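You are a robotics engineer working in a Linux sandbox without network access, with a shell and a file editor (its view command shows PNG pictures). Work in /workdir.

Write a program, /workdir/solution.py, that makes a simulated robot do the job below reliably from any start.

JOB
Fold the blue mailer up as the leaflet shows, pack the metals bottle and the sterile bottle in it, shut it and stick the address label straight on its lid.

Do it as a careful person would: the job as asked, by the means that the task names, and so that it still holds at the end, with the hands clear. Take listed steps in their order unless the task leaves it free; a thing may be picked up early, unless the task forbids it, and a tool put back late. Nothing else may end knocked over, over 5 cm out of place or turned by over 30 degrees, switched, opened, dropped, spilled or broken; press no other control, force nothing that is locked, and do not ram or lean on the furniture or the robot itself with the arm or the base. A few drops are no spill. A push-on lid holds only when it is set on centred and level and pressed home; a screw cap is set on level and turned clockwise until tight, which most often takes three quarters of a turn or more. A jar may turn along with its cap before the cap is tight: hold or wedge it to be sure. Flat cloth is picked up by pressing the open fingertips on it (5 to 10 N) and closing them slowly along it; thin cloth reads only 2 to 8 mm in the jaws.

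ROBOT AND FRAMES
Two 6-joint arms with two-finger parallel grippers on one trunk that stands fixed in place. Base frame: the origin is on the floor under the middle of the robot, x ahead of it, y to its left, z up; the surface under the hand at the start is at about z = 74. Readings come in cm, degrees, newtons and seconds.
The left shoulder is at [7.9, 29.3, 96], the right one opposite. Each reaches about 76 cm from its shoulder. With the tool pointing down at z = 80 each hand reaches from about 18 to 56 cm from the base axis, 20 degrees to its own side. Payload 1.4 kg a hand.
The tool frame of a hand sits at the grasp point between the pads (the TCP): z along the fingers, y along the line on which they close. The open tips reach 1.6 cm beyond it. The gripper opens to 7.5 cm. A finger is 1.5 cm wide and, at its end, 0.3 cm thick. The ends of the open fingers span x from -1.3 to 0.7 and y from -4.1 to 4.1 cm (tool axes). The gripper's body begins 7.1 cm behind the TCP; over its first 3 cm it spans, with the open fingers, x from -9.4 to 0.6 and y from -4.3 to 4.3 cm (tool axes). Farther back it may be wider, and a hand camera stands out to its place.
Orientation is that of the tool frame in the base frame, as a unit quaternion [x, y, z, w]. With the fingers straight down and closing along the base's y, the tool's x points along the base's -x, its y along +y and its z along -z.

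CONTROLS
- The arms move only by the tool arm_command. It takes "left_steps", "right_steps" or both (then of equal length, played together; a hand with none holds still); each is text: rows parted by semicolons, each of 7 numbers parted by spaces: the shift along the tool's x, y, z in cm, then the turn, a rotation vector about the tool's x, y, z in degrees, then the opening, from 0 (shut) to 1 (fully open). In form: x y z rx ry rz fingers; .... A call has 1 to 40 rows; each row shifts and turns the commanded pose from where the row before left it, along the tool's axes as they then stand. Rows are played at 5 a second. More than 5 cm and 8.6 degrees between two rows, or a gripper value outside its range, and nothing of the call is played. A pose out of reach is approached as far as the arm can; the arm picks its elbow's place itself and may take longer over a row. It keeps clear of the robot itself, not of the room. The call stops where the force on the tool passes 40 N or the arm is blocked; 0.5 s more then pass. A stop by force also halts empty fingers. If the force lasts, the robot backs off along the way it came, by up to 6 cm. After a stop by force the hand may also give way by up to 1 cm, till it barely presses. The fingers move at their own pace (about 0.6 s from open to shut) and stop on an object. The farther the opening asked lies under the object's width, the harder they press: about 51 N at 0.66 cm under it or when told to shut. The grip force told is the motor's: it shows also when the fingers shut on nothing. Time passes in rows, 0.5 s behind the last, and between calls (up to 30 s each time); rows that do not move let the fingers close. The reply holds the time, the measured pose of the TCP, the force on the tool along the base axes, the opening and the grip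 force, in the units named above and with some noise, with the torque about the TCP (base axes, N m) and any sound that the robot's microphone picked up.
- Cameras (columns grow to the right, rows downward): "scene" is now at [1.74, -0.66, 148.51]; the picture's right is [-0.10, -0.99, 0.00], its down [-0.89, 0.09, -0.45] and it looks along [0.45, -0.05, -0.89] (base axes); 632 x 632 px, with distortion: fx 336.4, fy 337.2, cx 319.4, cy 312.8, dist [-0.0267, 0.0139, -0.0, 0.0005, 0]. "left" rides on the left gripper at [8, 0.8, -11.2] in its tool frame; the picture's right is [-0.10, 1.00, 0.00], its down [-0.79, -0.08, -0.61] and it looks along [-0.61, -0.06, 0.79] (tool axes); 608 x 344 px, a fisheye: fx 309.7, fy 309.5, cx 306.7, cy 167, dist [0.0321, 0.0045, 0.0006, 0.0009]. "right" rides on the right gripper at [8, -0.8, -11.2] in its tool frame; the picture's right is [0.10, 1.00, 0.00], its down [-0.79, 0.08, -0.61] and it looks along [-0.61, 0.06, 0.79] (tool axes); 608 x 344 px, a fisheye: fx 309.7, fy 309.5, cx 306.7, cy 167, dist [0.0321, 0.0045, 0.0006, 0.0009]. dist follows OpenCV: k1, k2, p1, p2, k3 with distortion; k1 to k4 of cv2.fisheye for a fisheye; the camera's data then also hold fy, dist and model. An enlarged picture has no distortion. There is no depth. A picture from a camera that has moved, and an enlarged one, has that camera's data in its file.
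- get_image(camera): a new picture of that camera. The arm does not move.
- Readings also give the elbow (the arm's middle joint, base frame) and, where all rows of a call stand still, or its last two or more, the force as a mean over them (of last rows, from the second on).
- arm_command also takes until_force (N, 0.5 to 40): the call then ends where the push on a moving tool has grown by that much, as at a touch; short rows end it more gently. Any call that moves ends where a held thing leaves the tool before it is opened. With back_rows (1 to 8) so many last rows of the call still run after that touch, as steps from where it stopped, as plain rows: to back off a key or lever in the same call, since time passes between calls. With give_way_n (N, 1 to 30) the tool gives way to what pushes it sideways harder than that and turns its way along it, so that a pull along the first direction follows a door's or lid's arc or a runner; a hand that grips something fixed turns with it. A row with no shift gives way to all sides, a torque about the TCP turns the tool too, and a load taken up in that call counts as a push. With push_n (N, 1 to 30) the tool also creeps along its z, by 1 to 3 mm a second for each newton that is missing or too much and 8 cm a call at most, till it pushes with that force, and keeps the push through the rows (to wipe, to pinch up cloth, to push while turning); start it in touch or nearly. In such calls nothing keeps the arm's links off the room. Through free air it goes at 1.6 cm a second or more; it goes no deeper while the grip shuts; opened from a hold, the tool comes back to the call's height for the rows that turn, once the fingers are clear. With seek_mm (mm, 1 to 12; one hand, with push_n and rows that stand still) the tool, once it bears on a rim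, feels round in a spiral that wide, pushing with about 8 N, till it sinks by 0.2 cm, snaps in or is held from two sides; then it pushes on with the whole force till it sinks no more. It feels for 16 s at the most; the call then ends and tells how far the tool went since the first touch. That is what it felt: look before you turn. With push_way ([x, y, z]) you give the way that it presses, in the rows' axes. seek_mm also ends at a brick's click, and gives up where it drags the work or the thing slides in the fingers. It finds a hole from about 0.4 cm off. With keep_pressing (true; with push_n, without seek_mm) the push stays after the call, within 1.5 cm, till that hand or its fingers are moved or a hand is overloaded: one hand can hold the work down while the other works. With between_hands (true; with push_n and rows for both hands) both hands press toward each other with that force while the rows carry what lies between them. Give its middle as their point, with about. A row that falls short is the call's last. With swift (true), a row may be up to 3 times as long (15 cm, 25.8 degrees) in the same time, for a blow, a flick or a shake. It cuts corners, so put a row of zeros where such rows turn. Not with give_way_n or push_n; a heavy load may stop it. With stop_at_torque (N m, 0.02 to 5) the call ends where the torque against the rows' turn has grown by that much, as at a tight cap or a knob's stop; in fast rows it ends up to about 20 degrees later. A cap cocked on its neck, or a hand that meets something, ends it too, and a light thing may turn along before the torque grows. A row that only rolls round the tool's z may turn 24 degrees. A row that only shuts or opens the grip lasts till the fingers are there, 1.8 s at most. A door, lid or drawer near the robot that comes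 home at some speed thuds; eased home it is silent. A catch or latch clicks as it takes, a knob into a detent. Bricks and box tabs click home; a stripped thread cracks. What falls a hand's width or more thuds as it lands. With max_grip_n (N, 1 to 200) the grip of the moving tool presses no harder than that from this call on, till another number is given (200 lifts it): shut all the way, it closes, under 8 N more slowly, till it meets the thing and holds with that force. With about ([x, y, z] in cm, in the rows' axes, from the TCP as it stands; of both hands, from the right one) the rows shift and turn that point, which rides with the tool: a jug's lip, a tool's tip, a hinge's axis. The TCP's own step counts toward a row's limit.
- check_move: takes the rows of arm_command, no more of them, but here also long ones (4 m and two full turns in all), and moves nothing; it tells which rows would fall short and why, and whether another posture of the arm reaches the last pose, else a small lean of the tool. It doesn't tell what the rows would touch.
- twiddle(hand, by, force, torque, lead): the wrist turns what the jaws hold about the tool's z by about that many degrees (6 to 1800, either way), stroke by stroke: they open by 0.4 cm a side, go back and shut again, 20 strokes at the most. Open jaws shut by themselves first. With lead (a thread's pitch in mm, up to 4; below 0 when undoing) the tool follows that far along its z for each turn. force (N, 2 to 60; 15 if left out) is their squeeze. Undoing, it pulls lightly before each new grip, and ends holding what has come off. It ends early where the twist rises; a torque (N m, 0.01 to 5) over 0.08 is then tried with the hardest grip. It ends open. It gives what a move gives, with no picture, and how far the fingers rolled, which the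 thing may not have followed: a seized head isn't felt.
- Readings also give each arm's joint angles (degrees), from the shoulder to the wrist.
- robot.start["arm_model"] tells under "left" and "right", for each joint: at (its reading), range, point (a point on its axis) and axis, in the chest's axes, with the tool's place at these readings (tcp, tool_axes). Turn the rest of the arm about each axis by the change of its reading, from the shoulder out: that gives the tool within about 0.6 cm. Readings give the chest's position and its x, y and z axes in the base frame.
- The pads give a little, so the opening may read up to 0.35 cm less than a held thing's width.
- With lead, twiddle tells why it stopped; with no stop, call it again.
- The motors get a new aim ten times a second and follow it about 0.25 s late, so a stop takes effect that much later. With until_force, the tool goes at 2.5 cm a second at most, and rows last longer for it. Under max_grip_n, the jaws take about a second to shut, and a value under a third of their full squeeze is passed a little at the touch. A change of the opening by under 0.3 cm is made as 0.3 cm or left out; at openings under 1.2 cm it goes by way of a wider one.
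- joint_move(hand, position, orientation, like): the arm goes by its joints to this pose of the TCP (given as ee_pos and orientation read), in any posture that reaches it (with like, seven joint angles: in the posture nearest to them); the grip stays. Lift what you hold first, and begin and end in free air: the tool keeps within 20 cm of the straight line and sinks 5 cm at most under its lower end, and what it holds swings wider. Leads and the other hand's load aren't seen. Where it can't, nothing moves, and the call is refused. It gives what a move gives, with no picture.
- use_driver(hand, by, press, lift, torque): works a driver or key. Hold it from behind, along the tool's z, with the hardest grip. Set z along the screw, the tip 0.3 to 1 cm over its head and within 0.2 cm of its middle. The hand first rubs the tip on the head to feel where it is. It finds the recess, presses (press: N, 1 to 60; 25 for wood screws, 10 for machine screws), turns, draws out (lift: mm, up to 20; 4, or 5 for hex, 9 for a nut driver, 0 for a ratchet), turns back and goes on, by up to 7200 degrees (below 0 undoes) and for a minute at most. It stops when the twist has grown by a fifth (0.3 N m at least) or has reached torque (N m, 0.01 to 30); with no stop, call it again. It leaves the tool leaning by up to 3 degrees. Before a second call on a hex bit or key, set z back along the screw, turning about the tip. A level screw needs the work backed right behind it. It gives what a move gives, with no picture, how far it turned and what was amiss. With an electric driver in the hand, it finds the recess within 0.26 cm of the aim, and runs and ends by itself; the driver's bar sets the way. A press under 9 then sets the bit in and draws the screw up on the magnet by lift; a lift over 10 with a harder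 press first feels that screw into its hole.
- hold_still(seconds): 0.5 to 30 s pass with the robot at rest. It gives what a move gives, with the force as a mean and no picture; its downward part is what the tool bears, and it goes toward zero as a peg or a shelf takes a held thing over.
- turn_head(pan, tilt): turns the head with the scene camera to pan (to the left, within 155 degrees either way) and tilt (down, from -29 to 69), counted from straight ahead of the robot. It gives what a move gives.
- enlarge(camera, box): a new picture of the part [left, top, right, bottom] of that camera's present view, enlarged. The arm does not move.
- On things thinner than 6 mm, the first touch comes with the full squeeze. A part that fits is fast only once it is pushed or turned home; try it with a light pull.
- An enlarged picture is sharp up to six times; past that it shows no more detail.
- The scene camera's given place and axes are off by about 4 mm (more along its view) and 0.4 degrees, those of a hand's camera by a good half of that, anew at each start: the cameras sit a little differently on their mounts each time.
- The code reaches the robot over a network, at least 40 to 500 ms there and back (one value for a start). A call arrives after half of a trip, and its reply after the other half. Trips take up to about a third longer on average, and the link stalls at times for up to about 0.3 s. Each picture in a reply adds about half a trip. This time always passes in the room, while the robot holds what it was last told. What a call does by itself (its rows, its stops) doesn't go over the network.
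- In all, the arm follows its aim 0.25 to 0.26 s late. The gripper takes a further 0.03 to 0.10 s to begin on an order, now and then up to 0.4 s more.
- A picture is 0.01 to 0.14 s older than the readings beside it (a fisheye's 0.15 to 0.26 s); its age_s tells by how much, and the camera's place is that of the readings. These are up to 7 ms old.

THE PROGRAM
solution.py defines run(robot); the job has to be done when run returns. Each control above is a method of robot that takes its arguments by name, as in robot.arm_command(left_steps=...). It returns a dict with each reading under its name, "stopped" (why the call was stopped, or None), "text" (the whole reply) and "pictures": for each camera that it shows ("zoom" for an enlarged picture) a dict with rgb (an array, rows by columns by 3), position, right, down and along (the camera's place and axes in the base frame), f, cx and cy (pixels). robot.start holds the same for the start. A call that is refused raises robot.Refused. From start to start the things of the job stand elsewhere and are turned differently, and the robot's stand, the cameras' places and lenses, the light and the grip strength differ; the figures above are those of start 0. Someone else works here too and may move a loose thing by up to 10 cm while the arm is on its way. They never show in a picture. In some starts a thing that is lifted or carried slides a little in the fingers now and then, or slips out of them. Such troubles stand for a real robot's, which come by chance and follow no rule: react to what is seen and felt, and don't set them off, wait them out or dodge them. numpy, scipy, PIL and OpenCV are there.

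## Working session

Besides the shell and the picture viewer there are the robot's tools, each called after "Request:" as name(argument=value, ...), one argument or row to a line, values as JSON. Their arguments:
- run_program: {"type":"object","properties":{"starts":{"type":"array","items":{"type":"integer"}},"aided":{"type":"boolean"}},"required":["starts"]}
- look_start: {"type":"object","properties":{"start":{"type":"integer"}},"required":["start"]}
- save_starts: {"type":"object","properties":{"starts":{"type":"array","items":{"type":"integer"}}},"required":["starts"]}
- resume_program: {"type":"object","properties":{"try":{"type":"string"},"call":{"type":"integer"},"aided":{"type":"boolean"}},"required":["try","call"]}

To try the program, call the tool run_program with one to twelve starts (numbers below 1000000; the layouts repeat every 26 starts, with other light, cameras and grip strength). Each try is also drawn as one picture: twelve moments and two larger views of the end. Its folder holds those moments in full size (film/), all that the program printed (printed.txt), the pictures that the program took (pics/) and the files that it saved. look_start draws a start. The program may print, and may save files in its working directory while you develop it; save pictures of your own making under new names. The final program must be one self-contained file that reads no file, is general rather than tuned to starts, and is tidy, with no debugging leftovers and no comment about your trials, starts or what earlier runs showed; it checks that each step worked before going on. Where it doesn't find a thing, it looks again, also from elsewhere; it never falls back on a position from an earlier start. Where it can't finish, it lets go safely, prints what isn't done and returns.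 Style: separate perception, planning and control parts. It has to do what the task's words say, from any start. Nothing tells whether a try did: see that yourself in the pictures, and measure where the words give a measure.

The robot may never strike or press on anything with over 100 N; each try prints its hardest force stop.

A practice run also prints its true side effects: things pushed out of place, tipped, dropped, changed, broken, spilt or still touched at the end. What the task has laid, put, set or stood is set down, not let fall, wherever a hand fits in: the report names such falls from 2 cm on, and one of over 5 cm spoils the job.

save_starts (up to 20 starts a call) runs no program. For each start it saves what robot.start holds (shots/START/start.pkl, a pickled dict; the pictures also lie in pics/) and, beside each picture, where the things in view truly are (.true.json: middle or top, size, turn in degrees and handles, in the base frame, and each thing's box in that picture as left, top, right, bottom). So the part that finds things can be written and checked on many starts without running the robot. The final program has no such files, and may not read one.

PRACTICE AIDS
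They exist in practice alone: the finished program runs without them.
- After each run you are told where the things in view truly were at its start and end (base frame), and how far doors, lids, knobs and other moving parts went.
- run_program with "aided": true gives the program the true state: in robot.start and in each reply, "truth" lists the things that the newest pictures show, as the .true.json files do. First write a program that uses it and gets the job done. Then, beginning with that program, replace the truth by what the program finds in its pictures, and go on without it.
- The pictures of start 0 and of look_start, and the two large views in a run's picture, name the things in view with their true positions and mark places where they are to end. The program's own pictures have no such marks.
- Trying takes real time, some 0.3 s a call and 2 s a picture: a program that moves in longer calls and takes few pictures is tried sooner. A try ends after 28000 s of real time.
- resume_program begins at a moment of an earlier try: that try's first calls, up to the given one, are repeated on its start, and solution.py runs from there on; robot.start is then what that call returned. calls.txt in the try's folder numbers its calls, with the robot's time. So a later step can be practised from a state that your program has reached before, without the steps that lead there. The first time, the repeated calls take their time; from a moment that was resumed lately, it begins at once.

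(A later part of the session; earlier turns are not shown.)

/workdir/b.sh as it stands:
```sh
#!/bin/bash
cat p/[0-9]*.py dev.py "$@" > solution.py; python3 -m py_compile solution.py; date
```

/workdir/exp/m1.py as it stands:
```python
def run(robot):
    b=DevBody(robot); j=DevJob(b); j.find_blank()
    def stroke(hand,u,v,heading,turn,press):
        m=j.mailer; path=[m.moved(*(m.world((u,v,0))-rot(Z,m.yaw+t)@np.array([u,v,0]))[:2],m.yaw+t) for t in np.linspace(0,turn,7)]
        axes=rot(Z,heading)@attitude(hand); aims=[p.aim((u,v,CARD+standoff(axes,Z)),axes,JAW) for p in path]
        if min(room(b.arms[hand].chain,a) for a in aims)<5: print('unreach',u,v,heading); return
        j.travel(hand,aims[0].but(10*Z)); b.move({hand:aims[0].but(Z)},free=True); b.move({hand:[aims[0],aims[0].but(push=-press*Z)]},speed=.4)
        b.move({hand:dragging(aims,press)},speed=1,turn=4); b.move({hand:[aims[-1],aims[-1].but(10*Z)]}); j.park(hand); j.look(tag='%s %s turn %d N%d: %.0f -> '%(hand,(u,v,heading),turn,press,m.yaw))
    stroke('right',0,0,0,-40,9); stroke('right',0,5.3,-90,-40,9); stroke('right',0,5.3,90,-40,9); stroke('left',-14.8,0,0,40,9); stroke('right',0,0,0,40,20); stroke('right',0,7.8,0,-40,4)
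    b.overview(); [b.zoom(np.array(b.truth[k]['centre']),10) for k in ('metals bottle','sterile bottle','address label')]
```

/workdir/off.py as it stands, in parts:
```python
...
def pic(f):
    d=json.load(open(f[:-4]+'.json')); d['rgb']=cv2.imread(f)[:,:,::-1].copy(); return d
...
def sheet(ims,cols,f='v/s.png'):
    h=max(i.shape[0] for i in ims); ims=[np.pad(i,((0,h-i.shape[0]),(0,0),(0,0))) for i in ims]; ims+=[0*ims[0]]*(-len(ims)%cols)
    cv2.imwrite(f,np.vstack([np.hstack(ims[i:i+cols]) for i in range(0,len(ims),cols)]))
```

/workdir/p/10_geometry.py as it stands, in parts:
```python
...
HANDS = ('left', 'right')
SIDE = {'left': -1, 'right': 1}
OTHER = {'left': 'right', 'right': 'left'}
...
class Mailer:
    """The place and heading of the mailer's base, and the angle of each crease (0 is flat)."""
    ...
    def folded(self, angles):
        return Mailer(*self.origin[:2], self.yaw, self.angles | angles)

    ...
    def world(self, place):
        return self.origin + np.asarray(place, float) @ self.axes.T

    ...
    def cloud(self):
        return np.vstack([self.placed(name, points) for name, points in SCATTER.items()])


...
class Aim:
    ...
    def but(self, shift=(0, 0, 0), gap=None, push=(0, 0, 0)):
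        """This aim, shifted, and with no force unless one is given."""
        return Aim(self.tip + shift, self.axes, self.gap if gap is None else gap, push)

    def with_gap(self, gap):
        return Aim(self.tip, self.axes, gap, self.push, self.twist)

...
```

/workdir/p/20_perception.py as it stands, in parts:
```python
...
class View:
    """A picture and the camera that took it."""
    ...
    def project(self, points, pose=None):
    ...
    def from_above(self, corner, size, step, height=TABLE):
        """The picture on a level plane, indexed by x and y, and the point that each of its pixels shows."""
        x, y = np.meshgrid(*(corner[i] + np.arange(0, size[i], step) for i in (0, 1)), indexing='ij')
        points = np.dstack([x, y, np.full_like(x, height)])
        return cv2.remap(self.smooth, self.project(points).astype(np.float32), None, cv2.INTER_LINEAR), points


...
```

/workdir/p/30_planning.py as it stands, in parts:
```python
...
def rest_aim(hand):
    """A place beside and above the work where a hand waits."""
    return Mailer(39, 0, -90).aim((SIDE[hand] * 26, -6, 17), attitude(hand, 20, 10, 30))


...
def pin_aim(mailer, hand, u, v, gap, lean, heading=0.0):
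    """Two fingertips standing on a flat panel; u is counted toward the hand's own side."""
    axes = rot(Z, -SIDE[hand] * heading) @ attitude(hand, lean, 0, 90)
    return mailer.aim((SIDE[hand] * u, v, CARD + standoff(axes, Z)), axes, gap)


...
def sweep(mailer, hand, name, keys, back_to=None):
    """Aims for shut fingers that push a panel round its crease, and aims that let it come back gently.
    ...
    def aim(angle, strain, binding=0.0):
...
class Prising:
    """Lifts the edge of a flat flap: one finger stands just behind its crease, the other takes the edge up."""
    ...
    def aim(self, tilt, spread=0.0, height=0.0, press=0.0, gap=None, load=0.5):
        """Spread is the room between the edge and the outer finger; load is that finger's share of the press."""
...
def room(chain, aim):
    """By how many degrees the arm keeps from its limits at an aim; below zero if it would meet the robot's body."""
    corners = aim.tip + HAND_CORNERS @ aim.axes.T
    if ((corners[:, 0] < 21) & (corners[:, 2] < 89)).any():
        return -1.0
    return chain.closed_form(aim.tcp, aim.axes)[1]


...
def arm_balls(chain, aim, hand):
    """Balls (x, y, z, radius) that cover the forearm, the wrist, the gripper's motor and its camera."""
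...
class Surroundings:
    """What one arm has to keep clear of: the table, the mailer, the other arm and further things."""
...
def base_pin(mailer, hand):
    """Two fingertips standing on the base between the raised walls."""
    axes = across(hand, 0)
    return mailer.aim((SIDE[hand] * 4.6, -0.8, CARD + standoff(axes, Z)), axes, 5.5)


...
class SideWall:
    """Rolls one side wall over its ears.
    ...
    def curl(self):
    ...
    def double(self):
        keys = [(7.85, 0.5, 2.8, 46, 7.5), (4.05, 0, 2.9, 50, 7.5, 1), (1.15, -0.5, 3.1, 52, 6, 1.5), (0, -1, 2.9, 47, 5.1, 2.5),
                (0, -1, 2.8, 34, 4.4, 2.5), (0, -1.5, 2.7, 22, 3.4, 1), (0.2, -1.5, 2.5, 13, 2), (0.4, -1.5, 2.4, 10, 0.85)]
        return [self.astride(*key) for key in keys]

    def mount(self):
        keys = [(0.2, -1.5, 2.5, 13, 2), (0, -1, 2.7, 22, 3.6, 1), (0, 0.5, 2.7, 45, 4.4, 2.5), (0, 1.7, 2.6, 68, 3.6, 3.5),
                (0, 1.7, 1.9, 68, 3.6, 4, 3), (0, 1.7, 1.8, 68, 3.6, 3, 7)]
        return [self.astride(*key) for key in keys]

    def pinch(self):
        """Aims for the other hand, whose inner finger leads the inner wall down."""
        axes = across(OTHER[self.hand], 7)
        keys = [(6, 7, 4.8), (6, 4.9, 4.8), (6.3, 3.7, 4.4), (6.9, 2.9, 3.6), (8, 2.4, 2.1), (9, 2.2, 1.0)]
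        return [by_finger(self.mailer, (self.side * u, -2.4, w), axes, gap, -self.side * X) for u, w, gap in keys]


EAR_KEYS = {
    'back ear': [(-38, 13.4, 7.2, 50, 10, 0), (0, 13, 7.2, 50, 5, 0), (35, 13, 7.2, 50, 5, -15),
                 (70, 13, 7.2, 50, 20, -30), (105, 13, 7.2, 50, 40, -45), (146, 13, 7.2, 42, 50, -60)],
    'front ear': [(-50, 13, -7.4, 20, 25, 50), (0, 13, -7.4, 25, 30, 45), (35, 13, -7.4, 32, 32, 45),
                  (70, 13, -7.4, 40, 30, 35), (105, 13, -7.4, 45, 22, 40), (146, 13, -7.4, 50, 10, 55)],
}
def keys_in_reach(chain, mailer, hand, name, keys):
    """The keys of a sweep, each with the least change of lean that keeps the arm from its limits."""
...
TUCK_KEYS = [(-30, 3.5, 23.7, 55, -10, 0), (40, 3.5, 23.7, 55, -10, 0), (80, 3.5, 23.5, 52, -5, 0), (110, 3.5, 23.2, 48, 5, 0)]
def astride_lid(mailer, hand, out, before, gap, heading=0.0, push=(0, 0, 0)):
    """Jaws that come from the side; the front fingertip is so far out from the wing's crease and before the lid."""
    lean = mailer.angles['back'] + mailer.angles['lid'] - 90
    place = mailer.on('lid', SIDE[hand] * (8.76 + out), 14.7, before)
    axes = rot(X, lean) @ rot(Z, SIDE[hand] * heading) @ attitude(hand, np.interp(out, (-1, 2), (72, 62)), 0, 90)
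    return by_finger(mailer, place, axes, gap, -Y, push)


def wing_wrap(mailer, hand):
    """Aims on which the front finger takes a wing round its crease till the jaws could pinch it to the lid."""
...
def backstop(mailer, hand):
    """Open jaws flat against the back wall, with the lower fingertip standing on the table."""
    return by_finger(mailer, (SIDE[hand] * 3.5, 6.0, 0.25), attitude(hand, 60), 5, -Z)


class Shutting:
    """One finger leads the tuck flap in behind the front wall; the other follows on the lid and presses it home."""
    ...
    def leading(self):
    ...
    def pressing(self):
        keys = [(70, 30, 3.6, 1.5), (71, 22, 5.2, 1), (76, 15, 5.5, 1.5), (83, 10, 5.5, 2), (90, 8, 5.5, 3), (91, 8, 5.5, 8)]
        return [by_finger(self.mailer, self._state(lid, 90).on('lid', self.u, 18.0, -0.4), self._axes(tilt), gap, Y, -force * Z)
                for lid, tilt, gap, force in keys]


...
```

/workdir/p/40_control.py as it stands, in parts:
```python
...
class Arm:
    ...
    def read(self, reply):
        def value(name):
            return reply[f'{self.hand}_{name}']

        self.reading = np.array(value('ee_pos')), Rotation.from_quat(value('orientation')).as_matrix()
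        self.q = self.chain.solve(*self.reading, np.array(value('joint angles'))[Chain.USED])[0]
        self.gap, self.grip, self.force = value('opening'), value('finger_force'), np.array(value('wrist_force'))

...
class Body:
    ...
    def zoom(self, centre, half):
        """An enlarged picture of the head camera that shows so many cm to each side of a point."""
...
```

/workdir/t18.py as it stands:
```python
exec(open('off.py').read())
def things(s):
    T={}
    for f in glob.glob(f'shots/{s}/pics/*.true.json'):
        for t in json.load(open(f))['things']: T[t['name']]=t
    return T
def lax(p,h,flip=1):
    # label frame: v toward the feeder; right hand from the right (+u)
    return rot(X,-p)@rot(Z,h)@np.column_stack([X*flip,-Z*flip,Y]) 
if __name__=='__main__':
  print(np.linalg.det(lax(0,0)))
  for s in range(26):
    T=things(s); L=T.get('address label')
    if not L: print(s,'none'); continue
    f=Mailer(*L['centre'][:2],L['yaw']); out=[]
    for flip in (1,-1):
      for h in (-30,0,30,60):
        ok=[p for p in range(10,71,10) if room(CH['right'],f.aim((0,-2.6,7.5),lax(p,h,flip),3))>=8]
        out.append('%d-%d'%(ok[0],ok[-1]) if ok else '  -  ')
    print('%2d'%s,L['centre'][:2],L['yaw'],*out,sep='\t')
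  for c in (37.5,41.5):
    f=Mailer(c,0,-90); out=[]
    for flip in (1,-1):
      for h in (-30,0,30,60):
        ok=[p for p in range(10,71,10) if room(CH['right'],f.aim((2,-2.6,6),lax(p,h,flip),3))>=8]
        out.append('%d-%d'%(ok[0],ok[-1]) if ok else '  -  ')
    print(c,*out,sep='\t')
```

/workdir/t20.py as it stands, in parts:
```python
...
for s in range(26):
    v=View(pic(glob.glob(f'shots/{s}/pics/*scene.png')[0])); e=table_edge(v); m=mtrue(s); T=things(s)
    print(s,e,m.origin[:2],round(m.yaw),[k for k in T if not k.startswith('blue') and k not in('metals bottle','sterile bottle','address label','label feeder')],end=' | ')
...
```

```bash
cd /workdir; sed -i 's/axes=rot(Z,heading)@attitude(hand);/axes=rot(Z,heading)@attitude(hand,0,20);/; s/stroke(.right.,0,0,0,-40,9);.*/stroke("right",0,0,0,-40,9); stroke("right",0,5.3,90,-30,9); stroke("left",-14.8,0,0,40,9); stroke("right",0,0,0,-40,20); stroke("right",0,7.8,0,40,4)/' exp/m1.py; ./b.sh exp/m1.py
```

```text
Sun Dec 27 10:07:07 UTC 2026
```

Request:
run_program(
  starts=[25],
  aided=true,
)

```text
start 25: the program ran to its end; ended at 49 s after 23 calls; force stops 0; side effects: none; picture: runs/082_start25/film.png
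truly, at the start (base frame, cm): blue mailer middle [42.2, 1.9, 74.1], turned -36.0 degrees; metals bottle middle [38.3, 40.2, 75.7], turned -14.0 degrees; blue mailer inside top [42.4, 2.2, 74.2], turned -36.0 degrees; sterile bottle middle [50.0, 31.6, 75.7], turned 79.0 degrees; address label middle [46.5, -23.9, 81.5], turned -123.0 degrees; blue mailer left back ear middle [37.2, 14.9, 74.1], turned to 0.0 degrees (shut 90.0, open 0.0); blue mailer left lid wing middle [42.8, 20.8, 74.1], turned to 0.0 degrees (shut 90.0, open 0.0); blue mailer left inner wall middle [28.0, 12.1, 74.1], turned to 0.0 degrees (shut 90.0, open 0.0); blue mailer left wall top middle [30.2, 10.6, 74.1], turned to 0.0 degrees (shut 90.0, open 0.0); blue mailer left outer wall middle [32.4, 9.0, 74.1], turned to -0.0 degrees (shut 90.0, open 0.0); label feeder middle [50.1, -26.3, 77.7], turned -123.0 degrees; blue mailer lid middle [51.3, 14.4, 74.1], turned to -0.0 degrees (shut 90.0, open 0.0); blue mailer back wall middle [46.8, 8.2, 74.1], turned to -0.0 degrees (shut 90.0, open 0.0); blue mailer left front ear middle [28.3, 2.5, 74.1], turned to -0.0 degrees (shut 90.0, open 0.0); blue mailer tuck flap middle [55.6, 20.4, 74.1], turned to -0.0 degrees (shut 90.0, open 0.0); blue mailer front wall middle [37.6, -4.4, 74.1], turned to 0.0 degrees (shut 90.0, open 0.0)
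truly, at the end (base frame, cm): blue mailer middle [41.7, 1.6, 74.1], turned -38.0 degrees; metals bottle middle [38.3, 40.2, 75.7], turned -14.0 degrees; blue mailer inside top [41.9, 2.0, 74.2], turned -38.0 degrees; sterile bottle middle [50.0, 31.6, 75.7], turned 79.0 degrees; address label middle [46.5, -23.9, 81.5], turned -123.0 degrees; label feeder middle [50.1, -26.3, 77.7], turned -123.0 degrees; blue mailer left lid wing middle [43.0, 20.5, 74.1], turned to 0.0 degrees (shut 90.0, open 0.0); blue mailer left inner wall middle [27.9, 12.5, 74.1], turned to 0.0 degrees (shut 90.0, open 0.0); blue mailer left back ear middle [37.2, 14.8, 74.1], turned to 0.0 degrees (shut 90.0, open 0.0); blue mailer left wall top middle [30.0, 10.8, 74.1], turned to 0.0 degrees (shut 90.0, open 0.0); blue mailer left outer wall middle [32.2, 9.1, 74.1], turned to -0.0 degrees (shut 90.0, open 0.0); blue mailer right front ear middle [46.1, -11.6, 74.1], turned to 0.0 degrees (shut 90.0, open 0.0); blue mailer left front ear middle [27.8, 2.8, 74.1], turned to 0.0 degrees (shut 90.0, open 0.0); blue mailer tuck flap middle [55.8, 19.6, 74.1], turned to 0.0 degrees (shut 90.0, open 0.0); blue mailer lid middle [51.2, 13.8, 74.1], turned to -0.0 degrees (shut 90.0, open 0.0)
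truly, parts that move: blue mailer left back ear turns from 90 (shut) to 0 (open) degrees: 0 at the start, 0 to 0 on the way, 0 at the end; blue mailer left lid wing turns from 90 (shut) to 0 (open) degrees: 0 at the start, 0 to 0 on the way, 0 at the end; blue mailer left inner wall turns from 90 (shut) to 0 (open) degrees: 0 at the start, 0 to 0 on the way, 0 at the end; blue mailer left wall top turns from 90 (shut) to 0 (open) degrees: 0 at the start, 0 to 0 on the way, 0 at the end; blue mailer left outer wall turns from 90 (shut) to 0 (open) degrees: -0 at the start, -0 to -0 on the way, -0 at the end; blue mailer lid turns from 90 (shut) to 0 (open) degrees: -0 at the start, -0 to -0 on the way, -0 at the end; blue mailer back wall turns from 90 (shut) to 0 (open) degrees: -0 at the start, -0 to -0 on the way, 0 at the end; blue mailer left front ear turns from 90 (shut) to 0 (open) degrees: -0 at the start, -0 to -0 on the way, 0 at the end
#5 (42.8 2.1 -35)d[0.6 0.2]+1 ov0.98 
right (0, 0, 0) turn -40 N9: -35 -> #12 (42.5 1.5 -37)d[ 0.7 -0.1]+1 ov0.98 
unreach 0 5.3 90
unreach -14.8 0 0
right (0, 0, 0) turn -40 N20: -37 -> #19 (42.4 1.5 -38)d[ 0.7 -0.1]+0 ov0.98 
unreach 0 7.8 0
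```

```bash
cd /workdir; cat > t21.py <<'E'
exec(open('t18.py').read().split("if __name__")[0])
BACK1=[(8,11.3,16,55,15,0),(30,10,15.5,55,10,0),(50,8,14.5,55,0,0),(80,7,12,58,-10,0),(108,6.5,10.5,55,-10,0)]
FRONT=[(8,5.5,-10.1,20,25,90),(45,5.5,-9.6,25,25,90),(72,5.5,-9.35,30,24,88),(96,5.5,-8.9,32,20,85),(130,5.5,-9.0,35,10,80),(168,5.5,-9.2,35,0,75)]
BACK2=[(44,7.5,14.5,55,0,0),(80,6.5,13,58,-10,0),(110,6.5,11.5,55,-10,0),(134,6.5,9.6,50,-10,0),(154,6.5,9.2,45,-10,0)]
def steps(m,h):
    s=SIDE[h]; W=lambda *d:m.axes@np.array(d,float); S={}
    for f,top in (('front',37),('back ear',34),('back',49),('inner',32)): P=Prising(m,h,f); S['p'+f]=[P.aim(0,.6),P.aim(top)]
    a=sweep(m,h,'back',BACK1)[0]; S['b1']=[a[0].but(W(s*5,0,0))]+a[::4]; S['fr']=sweep(m,h,'front',FRONT)[0][::4]
    a=sweep(m.folded({'back':46}),h,'back',BACK2)[0]; S['b2']=[a[0].but(W(s*8,0,0))]+a[::4]+a[-1:]
    S['pins']=[pin_aim(m,h,1,-2.3,4.5,38,20),pin_aim(m,h,3,2.2,4,35),base_pin(m,h)]; S['spin']=[pin_aim(m,h,16.2,0,7.5,38)]
    u=m.folded({'front':90,'back':90})
    for e in EAR_KEYS: a=sweep(u,h,h+' '+e,keys_in_reach(CH[h],u,h,h+' '+e,EAR_KEYS[e]))[0]; S[e]=[a[0].but(W(s*4,0,2))]+a[::5]
    w=SideWall(u,h); c=w.curl(); S['side']=[c[0].but(W(2*s,0,0))]+c[::5]+w.double()[:4]+w.mount()[-2:]; S['pinch']=SideWall(u,OTHER[h]).pinch()[::2]
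    S['wing']=wing_wrap(u,h)[::4]+[astride_lid(u,h,8,3,6)]; S['tuck']=sweep(u,h,'tuck',TUCK_KEYS)[0][::6]
    S['stop']=[backstop(u,h),backstop(u,h).but(W(s*8,3,3))]; P=Shutting(u.folded({'tuck':60}),h); S['shut']=P.leading()[::5]+P.pressing()[-1:]
    return S
def feeder(L): f=Mailer(*L['centre'][:2],L['yaw']); return np.c_[f.world([(u,v,w) for u in (-5,-2.5,0,2.5,5) for v in (-.65,1.8,4.25,6.7,9.15) for w in (2,4.5,6.5)]),np.full(75,1.)]
if __name__=='__main__':
  for c in (33,37.5,41.5,44):
    for y in (-4,0,4,8,12):
        m=Mailer(c,y,-90); print(c,y,*[h[0].upper()+':'+' '.join('%s%.0f'%(k,r) for k,A in steps(m,h).items() for r in [min(room(CH[h],a) for a in A)] if r<3) for h in HANDS],sep='\t')
  SS={(c,y):steps(Mailer(c,y,-90),'right') for c in (37.5,41.5) for y in (0,4,8)}
  for s in range(26):
    L=things(s)['address label']; F=feeder(L); out=[]
    for (c,y),S in SS.items():
        m=Mailer(c,y,-90); A=Surroundings(CH['right'],'right',m,CH['left'],rest_aim('left').with_gap(0)); A.balls=F
        def cl(a):
            x,yy,z=((F[:,:3]-a.tip)@a.axes).T; hw=np.minimum(4.5,a.gap/2+np.maximum(.22-.177*z,-.41-.387*z)+4.5*(z<-8.7)); g=np.max([x-.6,(.93*z-.6-x)*.73,-9.4-x,abs(yy)-hw,z,-12-z],0); B=arm_balls(CH['right'],a,'right')
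            return min(g.min(),(cdist(B[:,:3],F[:,:3])-B[:,3:]).min())-1
        r=min((min(cl(a) for a in A_),k) for k,A_ in S.items()); card=cdist(m.cloud()[:,:2],F[:,:2]).min()-1
        out.append('%3.0f %-6s c%2.0f'%(r[0],r[1][:6],card))
    print('%2d'%s,np.round(F[:,:2].mean(0)),*out,sep=' | ')
E
python3 t21.py
```

```text
33	-4	L:pinner-1 fr-1 pins-1 front ear-1 side-1 pinch-1 shut-1	R:pinner-1 fr-1 pins-1 front ear-1 side-1 pinch-1 shut-1
33	0	L:pinner-1 fr-1 pins-1 front ear-1 side-1 pinch-1 shut-1	R:pinner-1 fr-1 pins-1 front ear-1 side-1 pinch-1 shut-1
33	4	L:pinner-1 fr-1 pins-1 front ear-1 side-1 pinch-1 shut-1	R:pinner-1 fr-1 pins-1 front ear-1 side-1 pinch-1 shut-1
33	8	L:pinner-1 fr-1 pins-1 front ear-1 side-1 pinch-1 wing-2 shut-1	R:pinner-1 fr-1 pins-1 front ear-1 side-1 pinch-1 shut-1
33	12	L:pinner-1 fr-1 pins-1 front ear-1 side-1 pinch-1 wing-12 shut-1	R:pfront-4 pback ear-14 pinner-1 fr-1 pins-1 front ear-1 side-1 pinch-1 shut-1
37.5	-4	L:fr-1 front ear-1	R:fr-1 front ear-1
37.5	0	L:fr-1 front ear-1	R:fr-1 front ear-1
37.5	4	L:fr-1 front ear-1	R:fr-1 front ear-1
37.5	8	L:fr-1 front ear-1 wing1	R:pfront-11 pback ear-9 fr-1 front ear-1
37.5	12	L:fr-1 b23 front ear-1 wing-9	R:pfront-30 pback ear-35 pback2 fr-1 front ear-1 pinch3
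41.5	-4	L:pfront-14 pback ear-6	R:pfront2 b12 b2-5
41.5	0	L:pfront-4 b22	R:pfront-5 b22
41.5	4	L:pfront2 b12 b2-5	R:pfront-14 pback ear-6
41.5	8	L:b1-8 b2-15	R:pfront-33 pback ear-29 pback-2
41.5	12	L:b1-21 b2-26 wing-6 tuck-0	R:pfront-55 pback ear-55 pback-21 b21 pinch-10 tuck-1 shut-10
44	-4	L:pfront-31 pback ear-20 pback-1 b1-5 b2-12 tuck-8	R:pfront-8 b1-17 b2-25 tuck-7
44	0	L:pfront-17 pback ear2 b1-9 b2-17 tuck-6	R:pfront-17 pback ear2 b1-9 b2-17 tuck-6
44	4	L:pfront-8 b1-17 b2-24 tuck-7	R:pfront-31 pback ear-20 pback-1 b1-5 b2-12 tuck-8
44	8	L:pfront-2 b1-27 b2-34 tuck-10	R:pfront-50 pback ear-43 pback-18 b1-7 b2-12 tuck-12 shut-2
44	12	L:pfront1 b1-40 b2-46 wing-4 tuck-15 stop-7	R:pfront-72 pback ear-69 pback-37 b1-12 b2-18 pinch-20 tuck-20 shut-22
 0 | [ 46. -36.] |  -2 side   c10 |  -1 side   c14 |   1 side   c18 |  -3 side   c10 |  -1 side   c14 |   1 side   c18
 1 | [ 62. -36.] |   0 b1     c17 |   2 b1     c20 |   5 b1     c24 |  -0 b1     c15 |   2 b1     c18 |   4 b1     c21
 2 | [ 59. -39.] |   1 b1     c19 |   3 b1     c22 |   6 b1     c25 |   1 b1     c16 |   3 b1     c19 |   6 b1     c22
 3 | [ 37. -34.] |  -4 side   c 7 |  -2 side   c11 |   0 side   c15 |  -4 side   c 7 |  -1 side   c11 |   1 side   c15
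 4 | [ 41. -35.] |  -3 side   c 8 |  -2 side   c12 |  -0 side   c16 |  -4 side   c 8 |  -3 side   c12 |  -0 side   c16
 5 | [ 45. -41.] |  -0 side   c13 |   2 side   c17 |   3 side   c21 |  -2 side   c13 |   1 side   c17 |   4 side   c21
 6 | [ 49. -28.] |  -3 back e c 5 |  -1 side   c 8 |  -1 side   c11 |  -4 back e c 3 |  -3 side   c 6 |  -2 side   c 9
 7 | [ 64. -22.] |  -3 b1     c 6 |  -3 b1     c 8 |  -2 b1     c11 |  -4 b1     c 3 |  -4 b1     c 6 |  -3 b1     c 9
 8 | [ 54. -33.] |  -2 b1     c10 |  -0 b1     c13 |   2 b1     c17 |  -2 b1     c 8 |  -1 wing   c12 |   1 side   c16
 9 | [ 53. -32.] |  -2 b1     c 9 |   0 b1     c11 |   2 b1     c15 |  -2 b1     c 6 |  -1 b1     c 9 |   1 wing   c13
10 | [ 62. -41.] |   3 b1     c21 |   5 b1     c24 |   9 b1     c27 |   2 b1     c18 |   5 b1     c21 |   8 b1     c25
11 | [ 56. -19.] |  -4 b1     c-0 |  -4 b1     c 3 |  -4 b1     c 7 |  -4 b1     c-0 |  -4 b1     c 3 |  -4 b1     c 6
12 | [ 42. -34.] |  -4 side   c 7 |  -3 side   c11 |   0 side   c15 |  -4 side   c 7 |  -3 side   c11 |  -1 side   c15
13 | [ 46. -36.] |  -3 side   c11 |  -1 side   c15 |   2 side   c18 |  -3 side   c10 |  -1 side   c14 |   1 side   c18
14 | [ 43. -35.] |  -3 side   c 7 |  -2 side   c11 |  -1 side   c15 |  -3 side   c 7 |  -2 side   c11 |   0 side   c15
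15 | [ 56. -22.] |  -3 b1     c 2 |  -4 b1     c 6 |  -3 b1     c10 |  -4 b1     c 2 |  -4 b1     c 5 |  -3 b1     c 6
16 | [ 58. -22.] |  -4 b1     c 3 |  -4 b1     c 6 |  -4 b1     c10 |  -4 b1     c 1 |  -4 b1     c 5 |  -3 b1     c 9
17 | [ 39. -48.] |   4 side   c20 |   7 side   c24 |   9 side   c28 |   3 side   c20 |   6 side   c24 |  10 side   c28
18 | [ 61. -26.] |  -4 b1     c 8 |  -3 b1     c12 |  -1 b1     c16 |  -4 b1     c 7 |  -3 b1     c10 |  -1 b1     c13
19 | [ 57. -33.] |  -1 b1     c12 |   0 b1     c15 |   3 b1     c18 |  -1 b1     c 9 |   1 b1     c13 |   3 b1     c16
20 | [ 44. -42.] |   1 side   c16 |   3 side   c20 |   5 side   c24 |  -0 side   c15 |   2 side   c19 |   4 side   c23
21 | [ 63. -33.] |  -1 b1     c15 |   1 b1     c18 |   3 b1     c22 |  -3 b1     c13 |   1 b1     c17 |   3 b1     c21
22 | [ 52. -22.] |  -4 back e c 1 |  -4 b1     c 3 |  -4 b1     c 6 |  -4 back e c-1 |  -4 back e c 1 |  -2 back e c 5
23 | [ 53. -33.] |  -2 b1     c10 |  -0 b1     c14 |   2 b1     c18 |  -2 b1     c 9 |  -0 wing   c13 |   1 side   c16
24 | [ 68. -26.] |  -0 b1     c 9 |  -0 b1     c12 |   0 b1     c16 |  -3 b1     c 7 |  -2 b1     c11 |  -1 b1     c14
25 | [ 50. -26.] |  -4 b1     c 4 |  -3 back e c 6 |  -1 wing   c 9 |  -4 back e c 1 |  -3 side   c 3 |  -2 b1     c 7
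```

```bash
cd /workdir; python3 - <<'E'
exec(open('t18.py').read().split("if __name__")[0])
ims=[]
T=things(20); L=T['address label']; f=Mailer(*L['centre'][:2],L['yaw'])
for x in ['runs/075_start20/pics/652_zoom.png']+sorted(glob.glob('runs/082_start25/pics/*zoom.png'))[-1:]:
    if '082' in x: L=things(25)['address label']; f=Mailer(*L['centre'][:2],L['yaw'])
    v=View(pic(x),np.array([.16,.03,-.16,.01,.2,-.07])*('075' in x)); im=(255*(v.rgb[:,:,::-1]/255.)**.55).astype(np.uint8).copy()
    for u in (-6,6):
        for vv in (-1.65,10.15):
            for w in (0,7.5): cv2.circle(im,tuple(v.project(f.world((u,vv,w))).astype(int).tolist()),3,(0,0,255) if w else (0,255,0),-1)
    ims.append(im)
sheet(ims,2)
E
```

```text
(no output)
```

View /workdir/v/s.png

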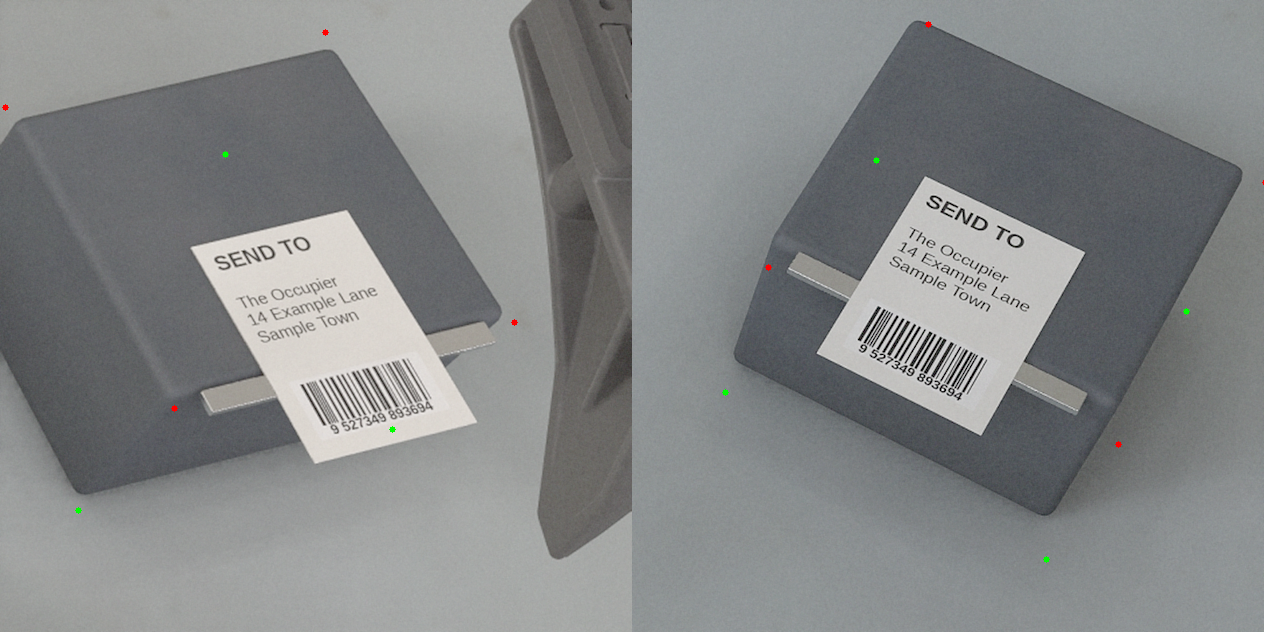

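```bash
cd /workdir; python3 - <<'E'
exec(open('t18.py').read().split("if __name__")[0])
ims=[]
fs=[('runs/075_start20/pics/653_zoom.png',20,'metals'),('runs/075_start20/pics/654_zoom.png',20,'sterile')]+[(f,25,k) for f,k in zip(sorted(glob.glob('runs/082_start25/pics/*zoom.png'))[-3:],('metals','sterile'))]
for x,s,k in fs:
    L=things(s)[k+' bottle']; f=Mailer(*L['centre'][:2],L['yaw']); v=View(pic(x),np.array([.16,.03,-.16,.01,.2,-.07])*('075' in x))
    U,V=np.meshgrid(np.arange(-5,5,.025),np.arange(6,-6,-.025)); P=f.world(np.dstack([U,V,0*U+3.4]))
    im=cv2.remap(v.rgb,v.project(P).astype(np.float32),None,1)[:,:,::-1].copy(); im[::40,::4]=0; im[::4,::40]=0; ims.append(im)
sheet(ims,4)
E
```

```text
(no output)
```

View /workdir/v/s.png

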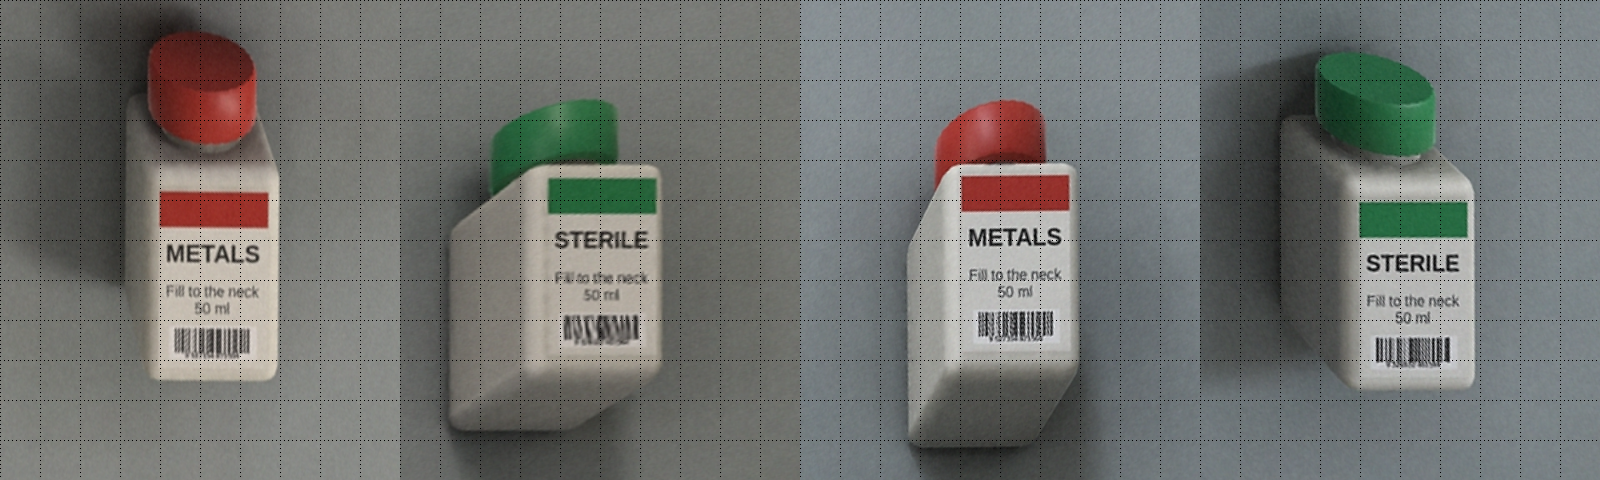

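```bash
cd /workdir; ls runs/045_start20 runs/037_start20; for r in 037 038 039 040 041 042 043 044 045; do d=$(ls -d runs/${r}*); f=$(ls $d/*.py 2>/dev/null | head -1); [ -n "$f" ] && { echo "## $r"; awk '/^def run/{p=1} p' $f | cut -c1-260; }; done | tail -60; head -c 600 runs/045_start20/printed.txt
```

```text
runs/037_start20:
calls.txt
film
film.png
pics
printed.txt
solution.py

runs/045_start20:
calls.txt
film
film.png
pics
printed.txt
solution.py
    play(b,j,'right',B,'ret',20,'front',speed=1)
    b.move({'right':[B[-1].but(L(m,0,-1.5,0)),B[-1].but(L(m,3,-1.5,8))]}); j.rest('right'); j.unpin('left'); j.rest('left'); j.look('front done'); m=j.mailer
    j.pin('left',16.5,0,7,38,0,24); j.look('side %s'%b.arms['left'].force); m=j.mailer
    keys=[(44,7.5,14.5,55,0,0),(80,6.5,13,58,-10,0),(110,6.5,11.5,55,-10,0),(140,6.5,9.6,50,-10,0),(168,6.5,9.2,45,-10,0)]
    W,B=sweep(m,'right','back',keys); out=W[0].but(L(m,8,0,0))
    b.fly({'right':out.but(8*Z)}); b.move({'right':out},free=True)
    play(b,j,'right',W[:15],'back',5,'back','wing','lid',speed=1); j.look()
    play(b,j,'right',W[15:],'back',4,'back','wing','lid','front',speed=1); j.look()
    play(b,j,'right',B,'ret',8,'back','wing','lid',speed=1)
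    b.move({'right':[B[-1].but(L(m,2,1,0)),B[-1].but(L(m,11,1,3))]}); j.unpin('left'); j.rest('left','right'); j.look('out')
## 043
def run(robot):
    import pickle
    b=Body(robot); rng=np.random.default_rng(1); log=[]; m=Mailer(40,0,-90)
    b.fly({h:rest_aim(m,h) for h in HANDS})
    for k in range(22):
        aims={}
        for h in HANDS:
            while 1:
                a=m.aim((SIDE[h]*rng.uniform(13,26),rng.uniform(-11,13),rng.uniform(12,17)),attitude(h,rng.uniform(5,55),rng.uniform(-10,25),rng.uniform(-30,90)),0)
                if room(b.arms[h].chain,a)>14 and a.tcp[0]+min(0,(a.axes@[8,0,-11])[0])>24: break
            aims[h]=a
        b.fly(aims)
        for h in HANDS: a=b.arms[h]; log.append((h,0,a.q.copy(),a.command.copy(),a.sense.copy(),a.travel.copy(),a.goal.copy(),a.force))
        for n in range(3):
            W={}
            for h in HANDS:
                a=b.arms[h]; d=rng.choice([-1,1],6)*rng.uniform(1,2.5,6)*[1,1,1,2,2,2]; q=a.goal+d
                p,r=a.chain.pose(q+a.slack(q,np.sign(d)/2)); W[h]=Aim(p+TIP*r[:,2],r,0)
            b.move(W,speed=(.5,1,2)[n],turn=(2,4,5)[n])
            for h in HANDS: a=b.arms[h]; log.append((h,n+1,a.q.copy(),a.command.copy(),a.sense.copy(),a.travel.copy(),a.goal.copy(),a.force))
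    pickle.dump((log,{k:v for k,v in robot.start.items() if k!='pictures'}),open('log.pkl','wb'))
## 044
def run(robot):
    b,j=resume(robot); m=j.mailer; b.chk=False
    j.pin('left',1,-2.3,4.5,38,20,20); j.look('pinned %s'%b.arms['left'].force); m=j.mailer
    keys=[(8,11.3,16,55,15,0),(30,10,15.5,55,10,0),(50,8,14.5,55,0,0),(80,7,12,58,-10,0),(108,6.5,10.5,55,-10,0)]
    W,B=sweep(m,'right','back',keys)
    out=W[0].but(L(m,4,0,0))
    b.fly({'right':out.but(8*Z)}); b.move({'right':out},free=True)
    play(b,j,'right',W,'back',6,'back','wing','lid',speed=1); j.look()
    b.move({'right':B},speed=1.5)
    b.move({'right':[B[-1].but(L(m,2,1,-.5)),B[-1].but(L(m,10,1,0))]}); j.rest('right'); j.unpin('left')
    j.pin('left',3,2.2,4,35,0,18); j.look('back 1'); m=j.mailer
    keys=[(6,5.5,-9.8,20,25,90),(55,5.5,-9.6,28,24,88),(80,5.5,-8.8,32,20,85),(110,5.5,-8.5,35,12,80),(168,5.5,-8.7,35,0,75)]
    W,B=sweep(m,'right','front',keys); out=W[0].but(L(m,0,-1.8,0))
    b.fly({'right':out.but(9*Z)}); b.move({'right':out.but(Z)},free=True); dz=touch(b,'right',out); W=[w.but(dz*Z*(i<3),push=w.push) for i,w in enumerate(W)]
    play(b,j,'right',W,'front',3,'front',speed=.8); j.look()
    b.move({'right':B},speed=1)
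    b.move({'right':[B[-1].but(L(m,0,-1.5,0)),B[-1].but(L(m,3,-1.5,8))]}); j.rest('right'); j.unpin('left'); j.rest('left'); j.look('front done'); m=j.mailer
## 045
def run(robot):
    b,j=resume(robot); m=j.mailer; b.chk=False
    j.unpin('left'); j.pin('left',3,2.2,4,35,0,20); j.look('back 1'); m=j.mailer
    keys=[(8,5.5,-10.1,20,25,90),(45,5.5,-9.6,25,25,90),(72,5.5,-9.35,30,24,88),(96,5.5,-8.9,32,20,85),(130,5.5,-9.0,35,10,80),(168,5.5,-9.2,35,0,75)]
    W,B=sweep(m,'right','front',keys); out=W[0].but(L(m,0,-1.8,0))
    b.fly({'right':out.but(9*Z)}); b.move({'right':out.but(Z)},free=True); dz=touch(b,'right',out); W=[w.but(dz*Z,push=w.push) for i,w in enumerate(W)]
    play(b,j,'right',W,'front',speed=.8); j.look()
    b.move({'right':B},speed=1)
    b.move({'right':[B[-1].but(L(m,0,-1.5,0)),B[-1].but(L(m,3,-1.5,8))]}); j.rest('right'); j.unpin('left'); j.rest('left'); j.look('front done'); m=j.mailer
back 1 #10 [40.4, 1.8, 74.1] -96.0 0 back=46 front=16 RBE=16 RW=20?
touch 0.39 [-5. -1. 16.]
 up [-0.04 -0.03 -0.02]
2/2 e[-0.  -0.1  0.1] F[ 1.  3. -2.] pin[ 0. -0.]0 #15 [40.3, 1.8, 74.1] -96.0 0 front=16
4/4 e[-0.1 -0.2 -0.1] F[-1.  2. -2.] pin[ 0. -0.]0 #16 [40.3, 1.8, 74.1] -96.0 0 front=24
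5/6 e[-0.1 -0.4 -0.2] F[-3.  2. -1.] pin[0. 0.]-0 #17 [40.3, 1.8, 74.1] -96.0 0 front=34
7/7 e[-0.1 -0.3  0. ] F[-2.  3. -2.] pin[0. 0.]-0 #18 [40.4, 1.8, 74.1] -96.0 0 front=43
10/9 e[-0.   0.4  0.4] F[-3.  2.  1.] pin[0.2 0.1]0 #19 [40.5, 1.8, 74.1] -95.0 0 front=63
15/12 e[-0.   1.   0.3] F[-6. -2. 
```

```bash
cd /workdir; python3 - <<'E'
exec(open('off.py').read())
ims=[]
for s in range(26):
    v=View(pic(glob.glob(f'shots/{s}/pics/*scene.png')[0]))
    P,_=v.from_above((15,-70),(85,160),.6); P=(255*(P[::-1,::-1,::-1]/255)**.7).astype(np.uint8).copy(); P[::4,int(40/.6)]=(0,0,255); P[int(40/.6),::4]=(0,0,255); cv2.putText(P,str(s),(3,14),0,.5,(0,255,255)); ims.append(P)
sheet(ims,6)
E
```

```text
(no output)
```

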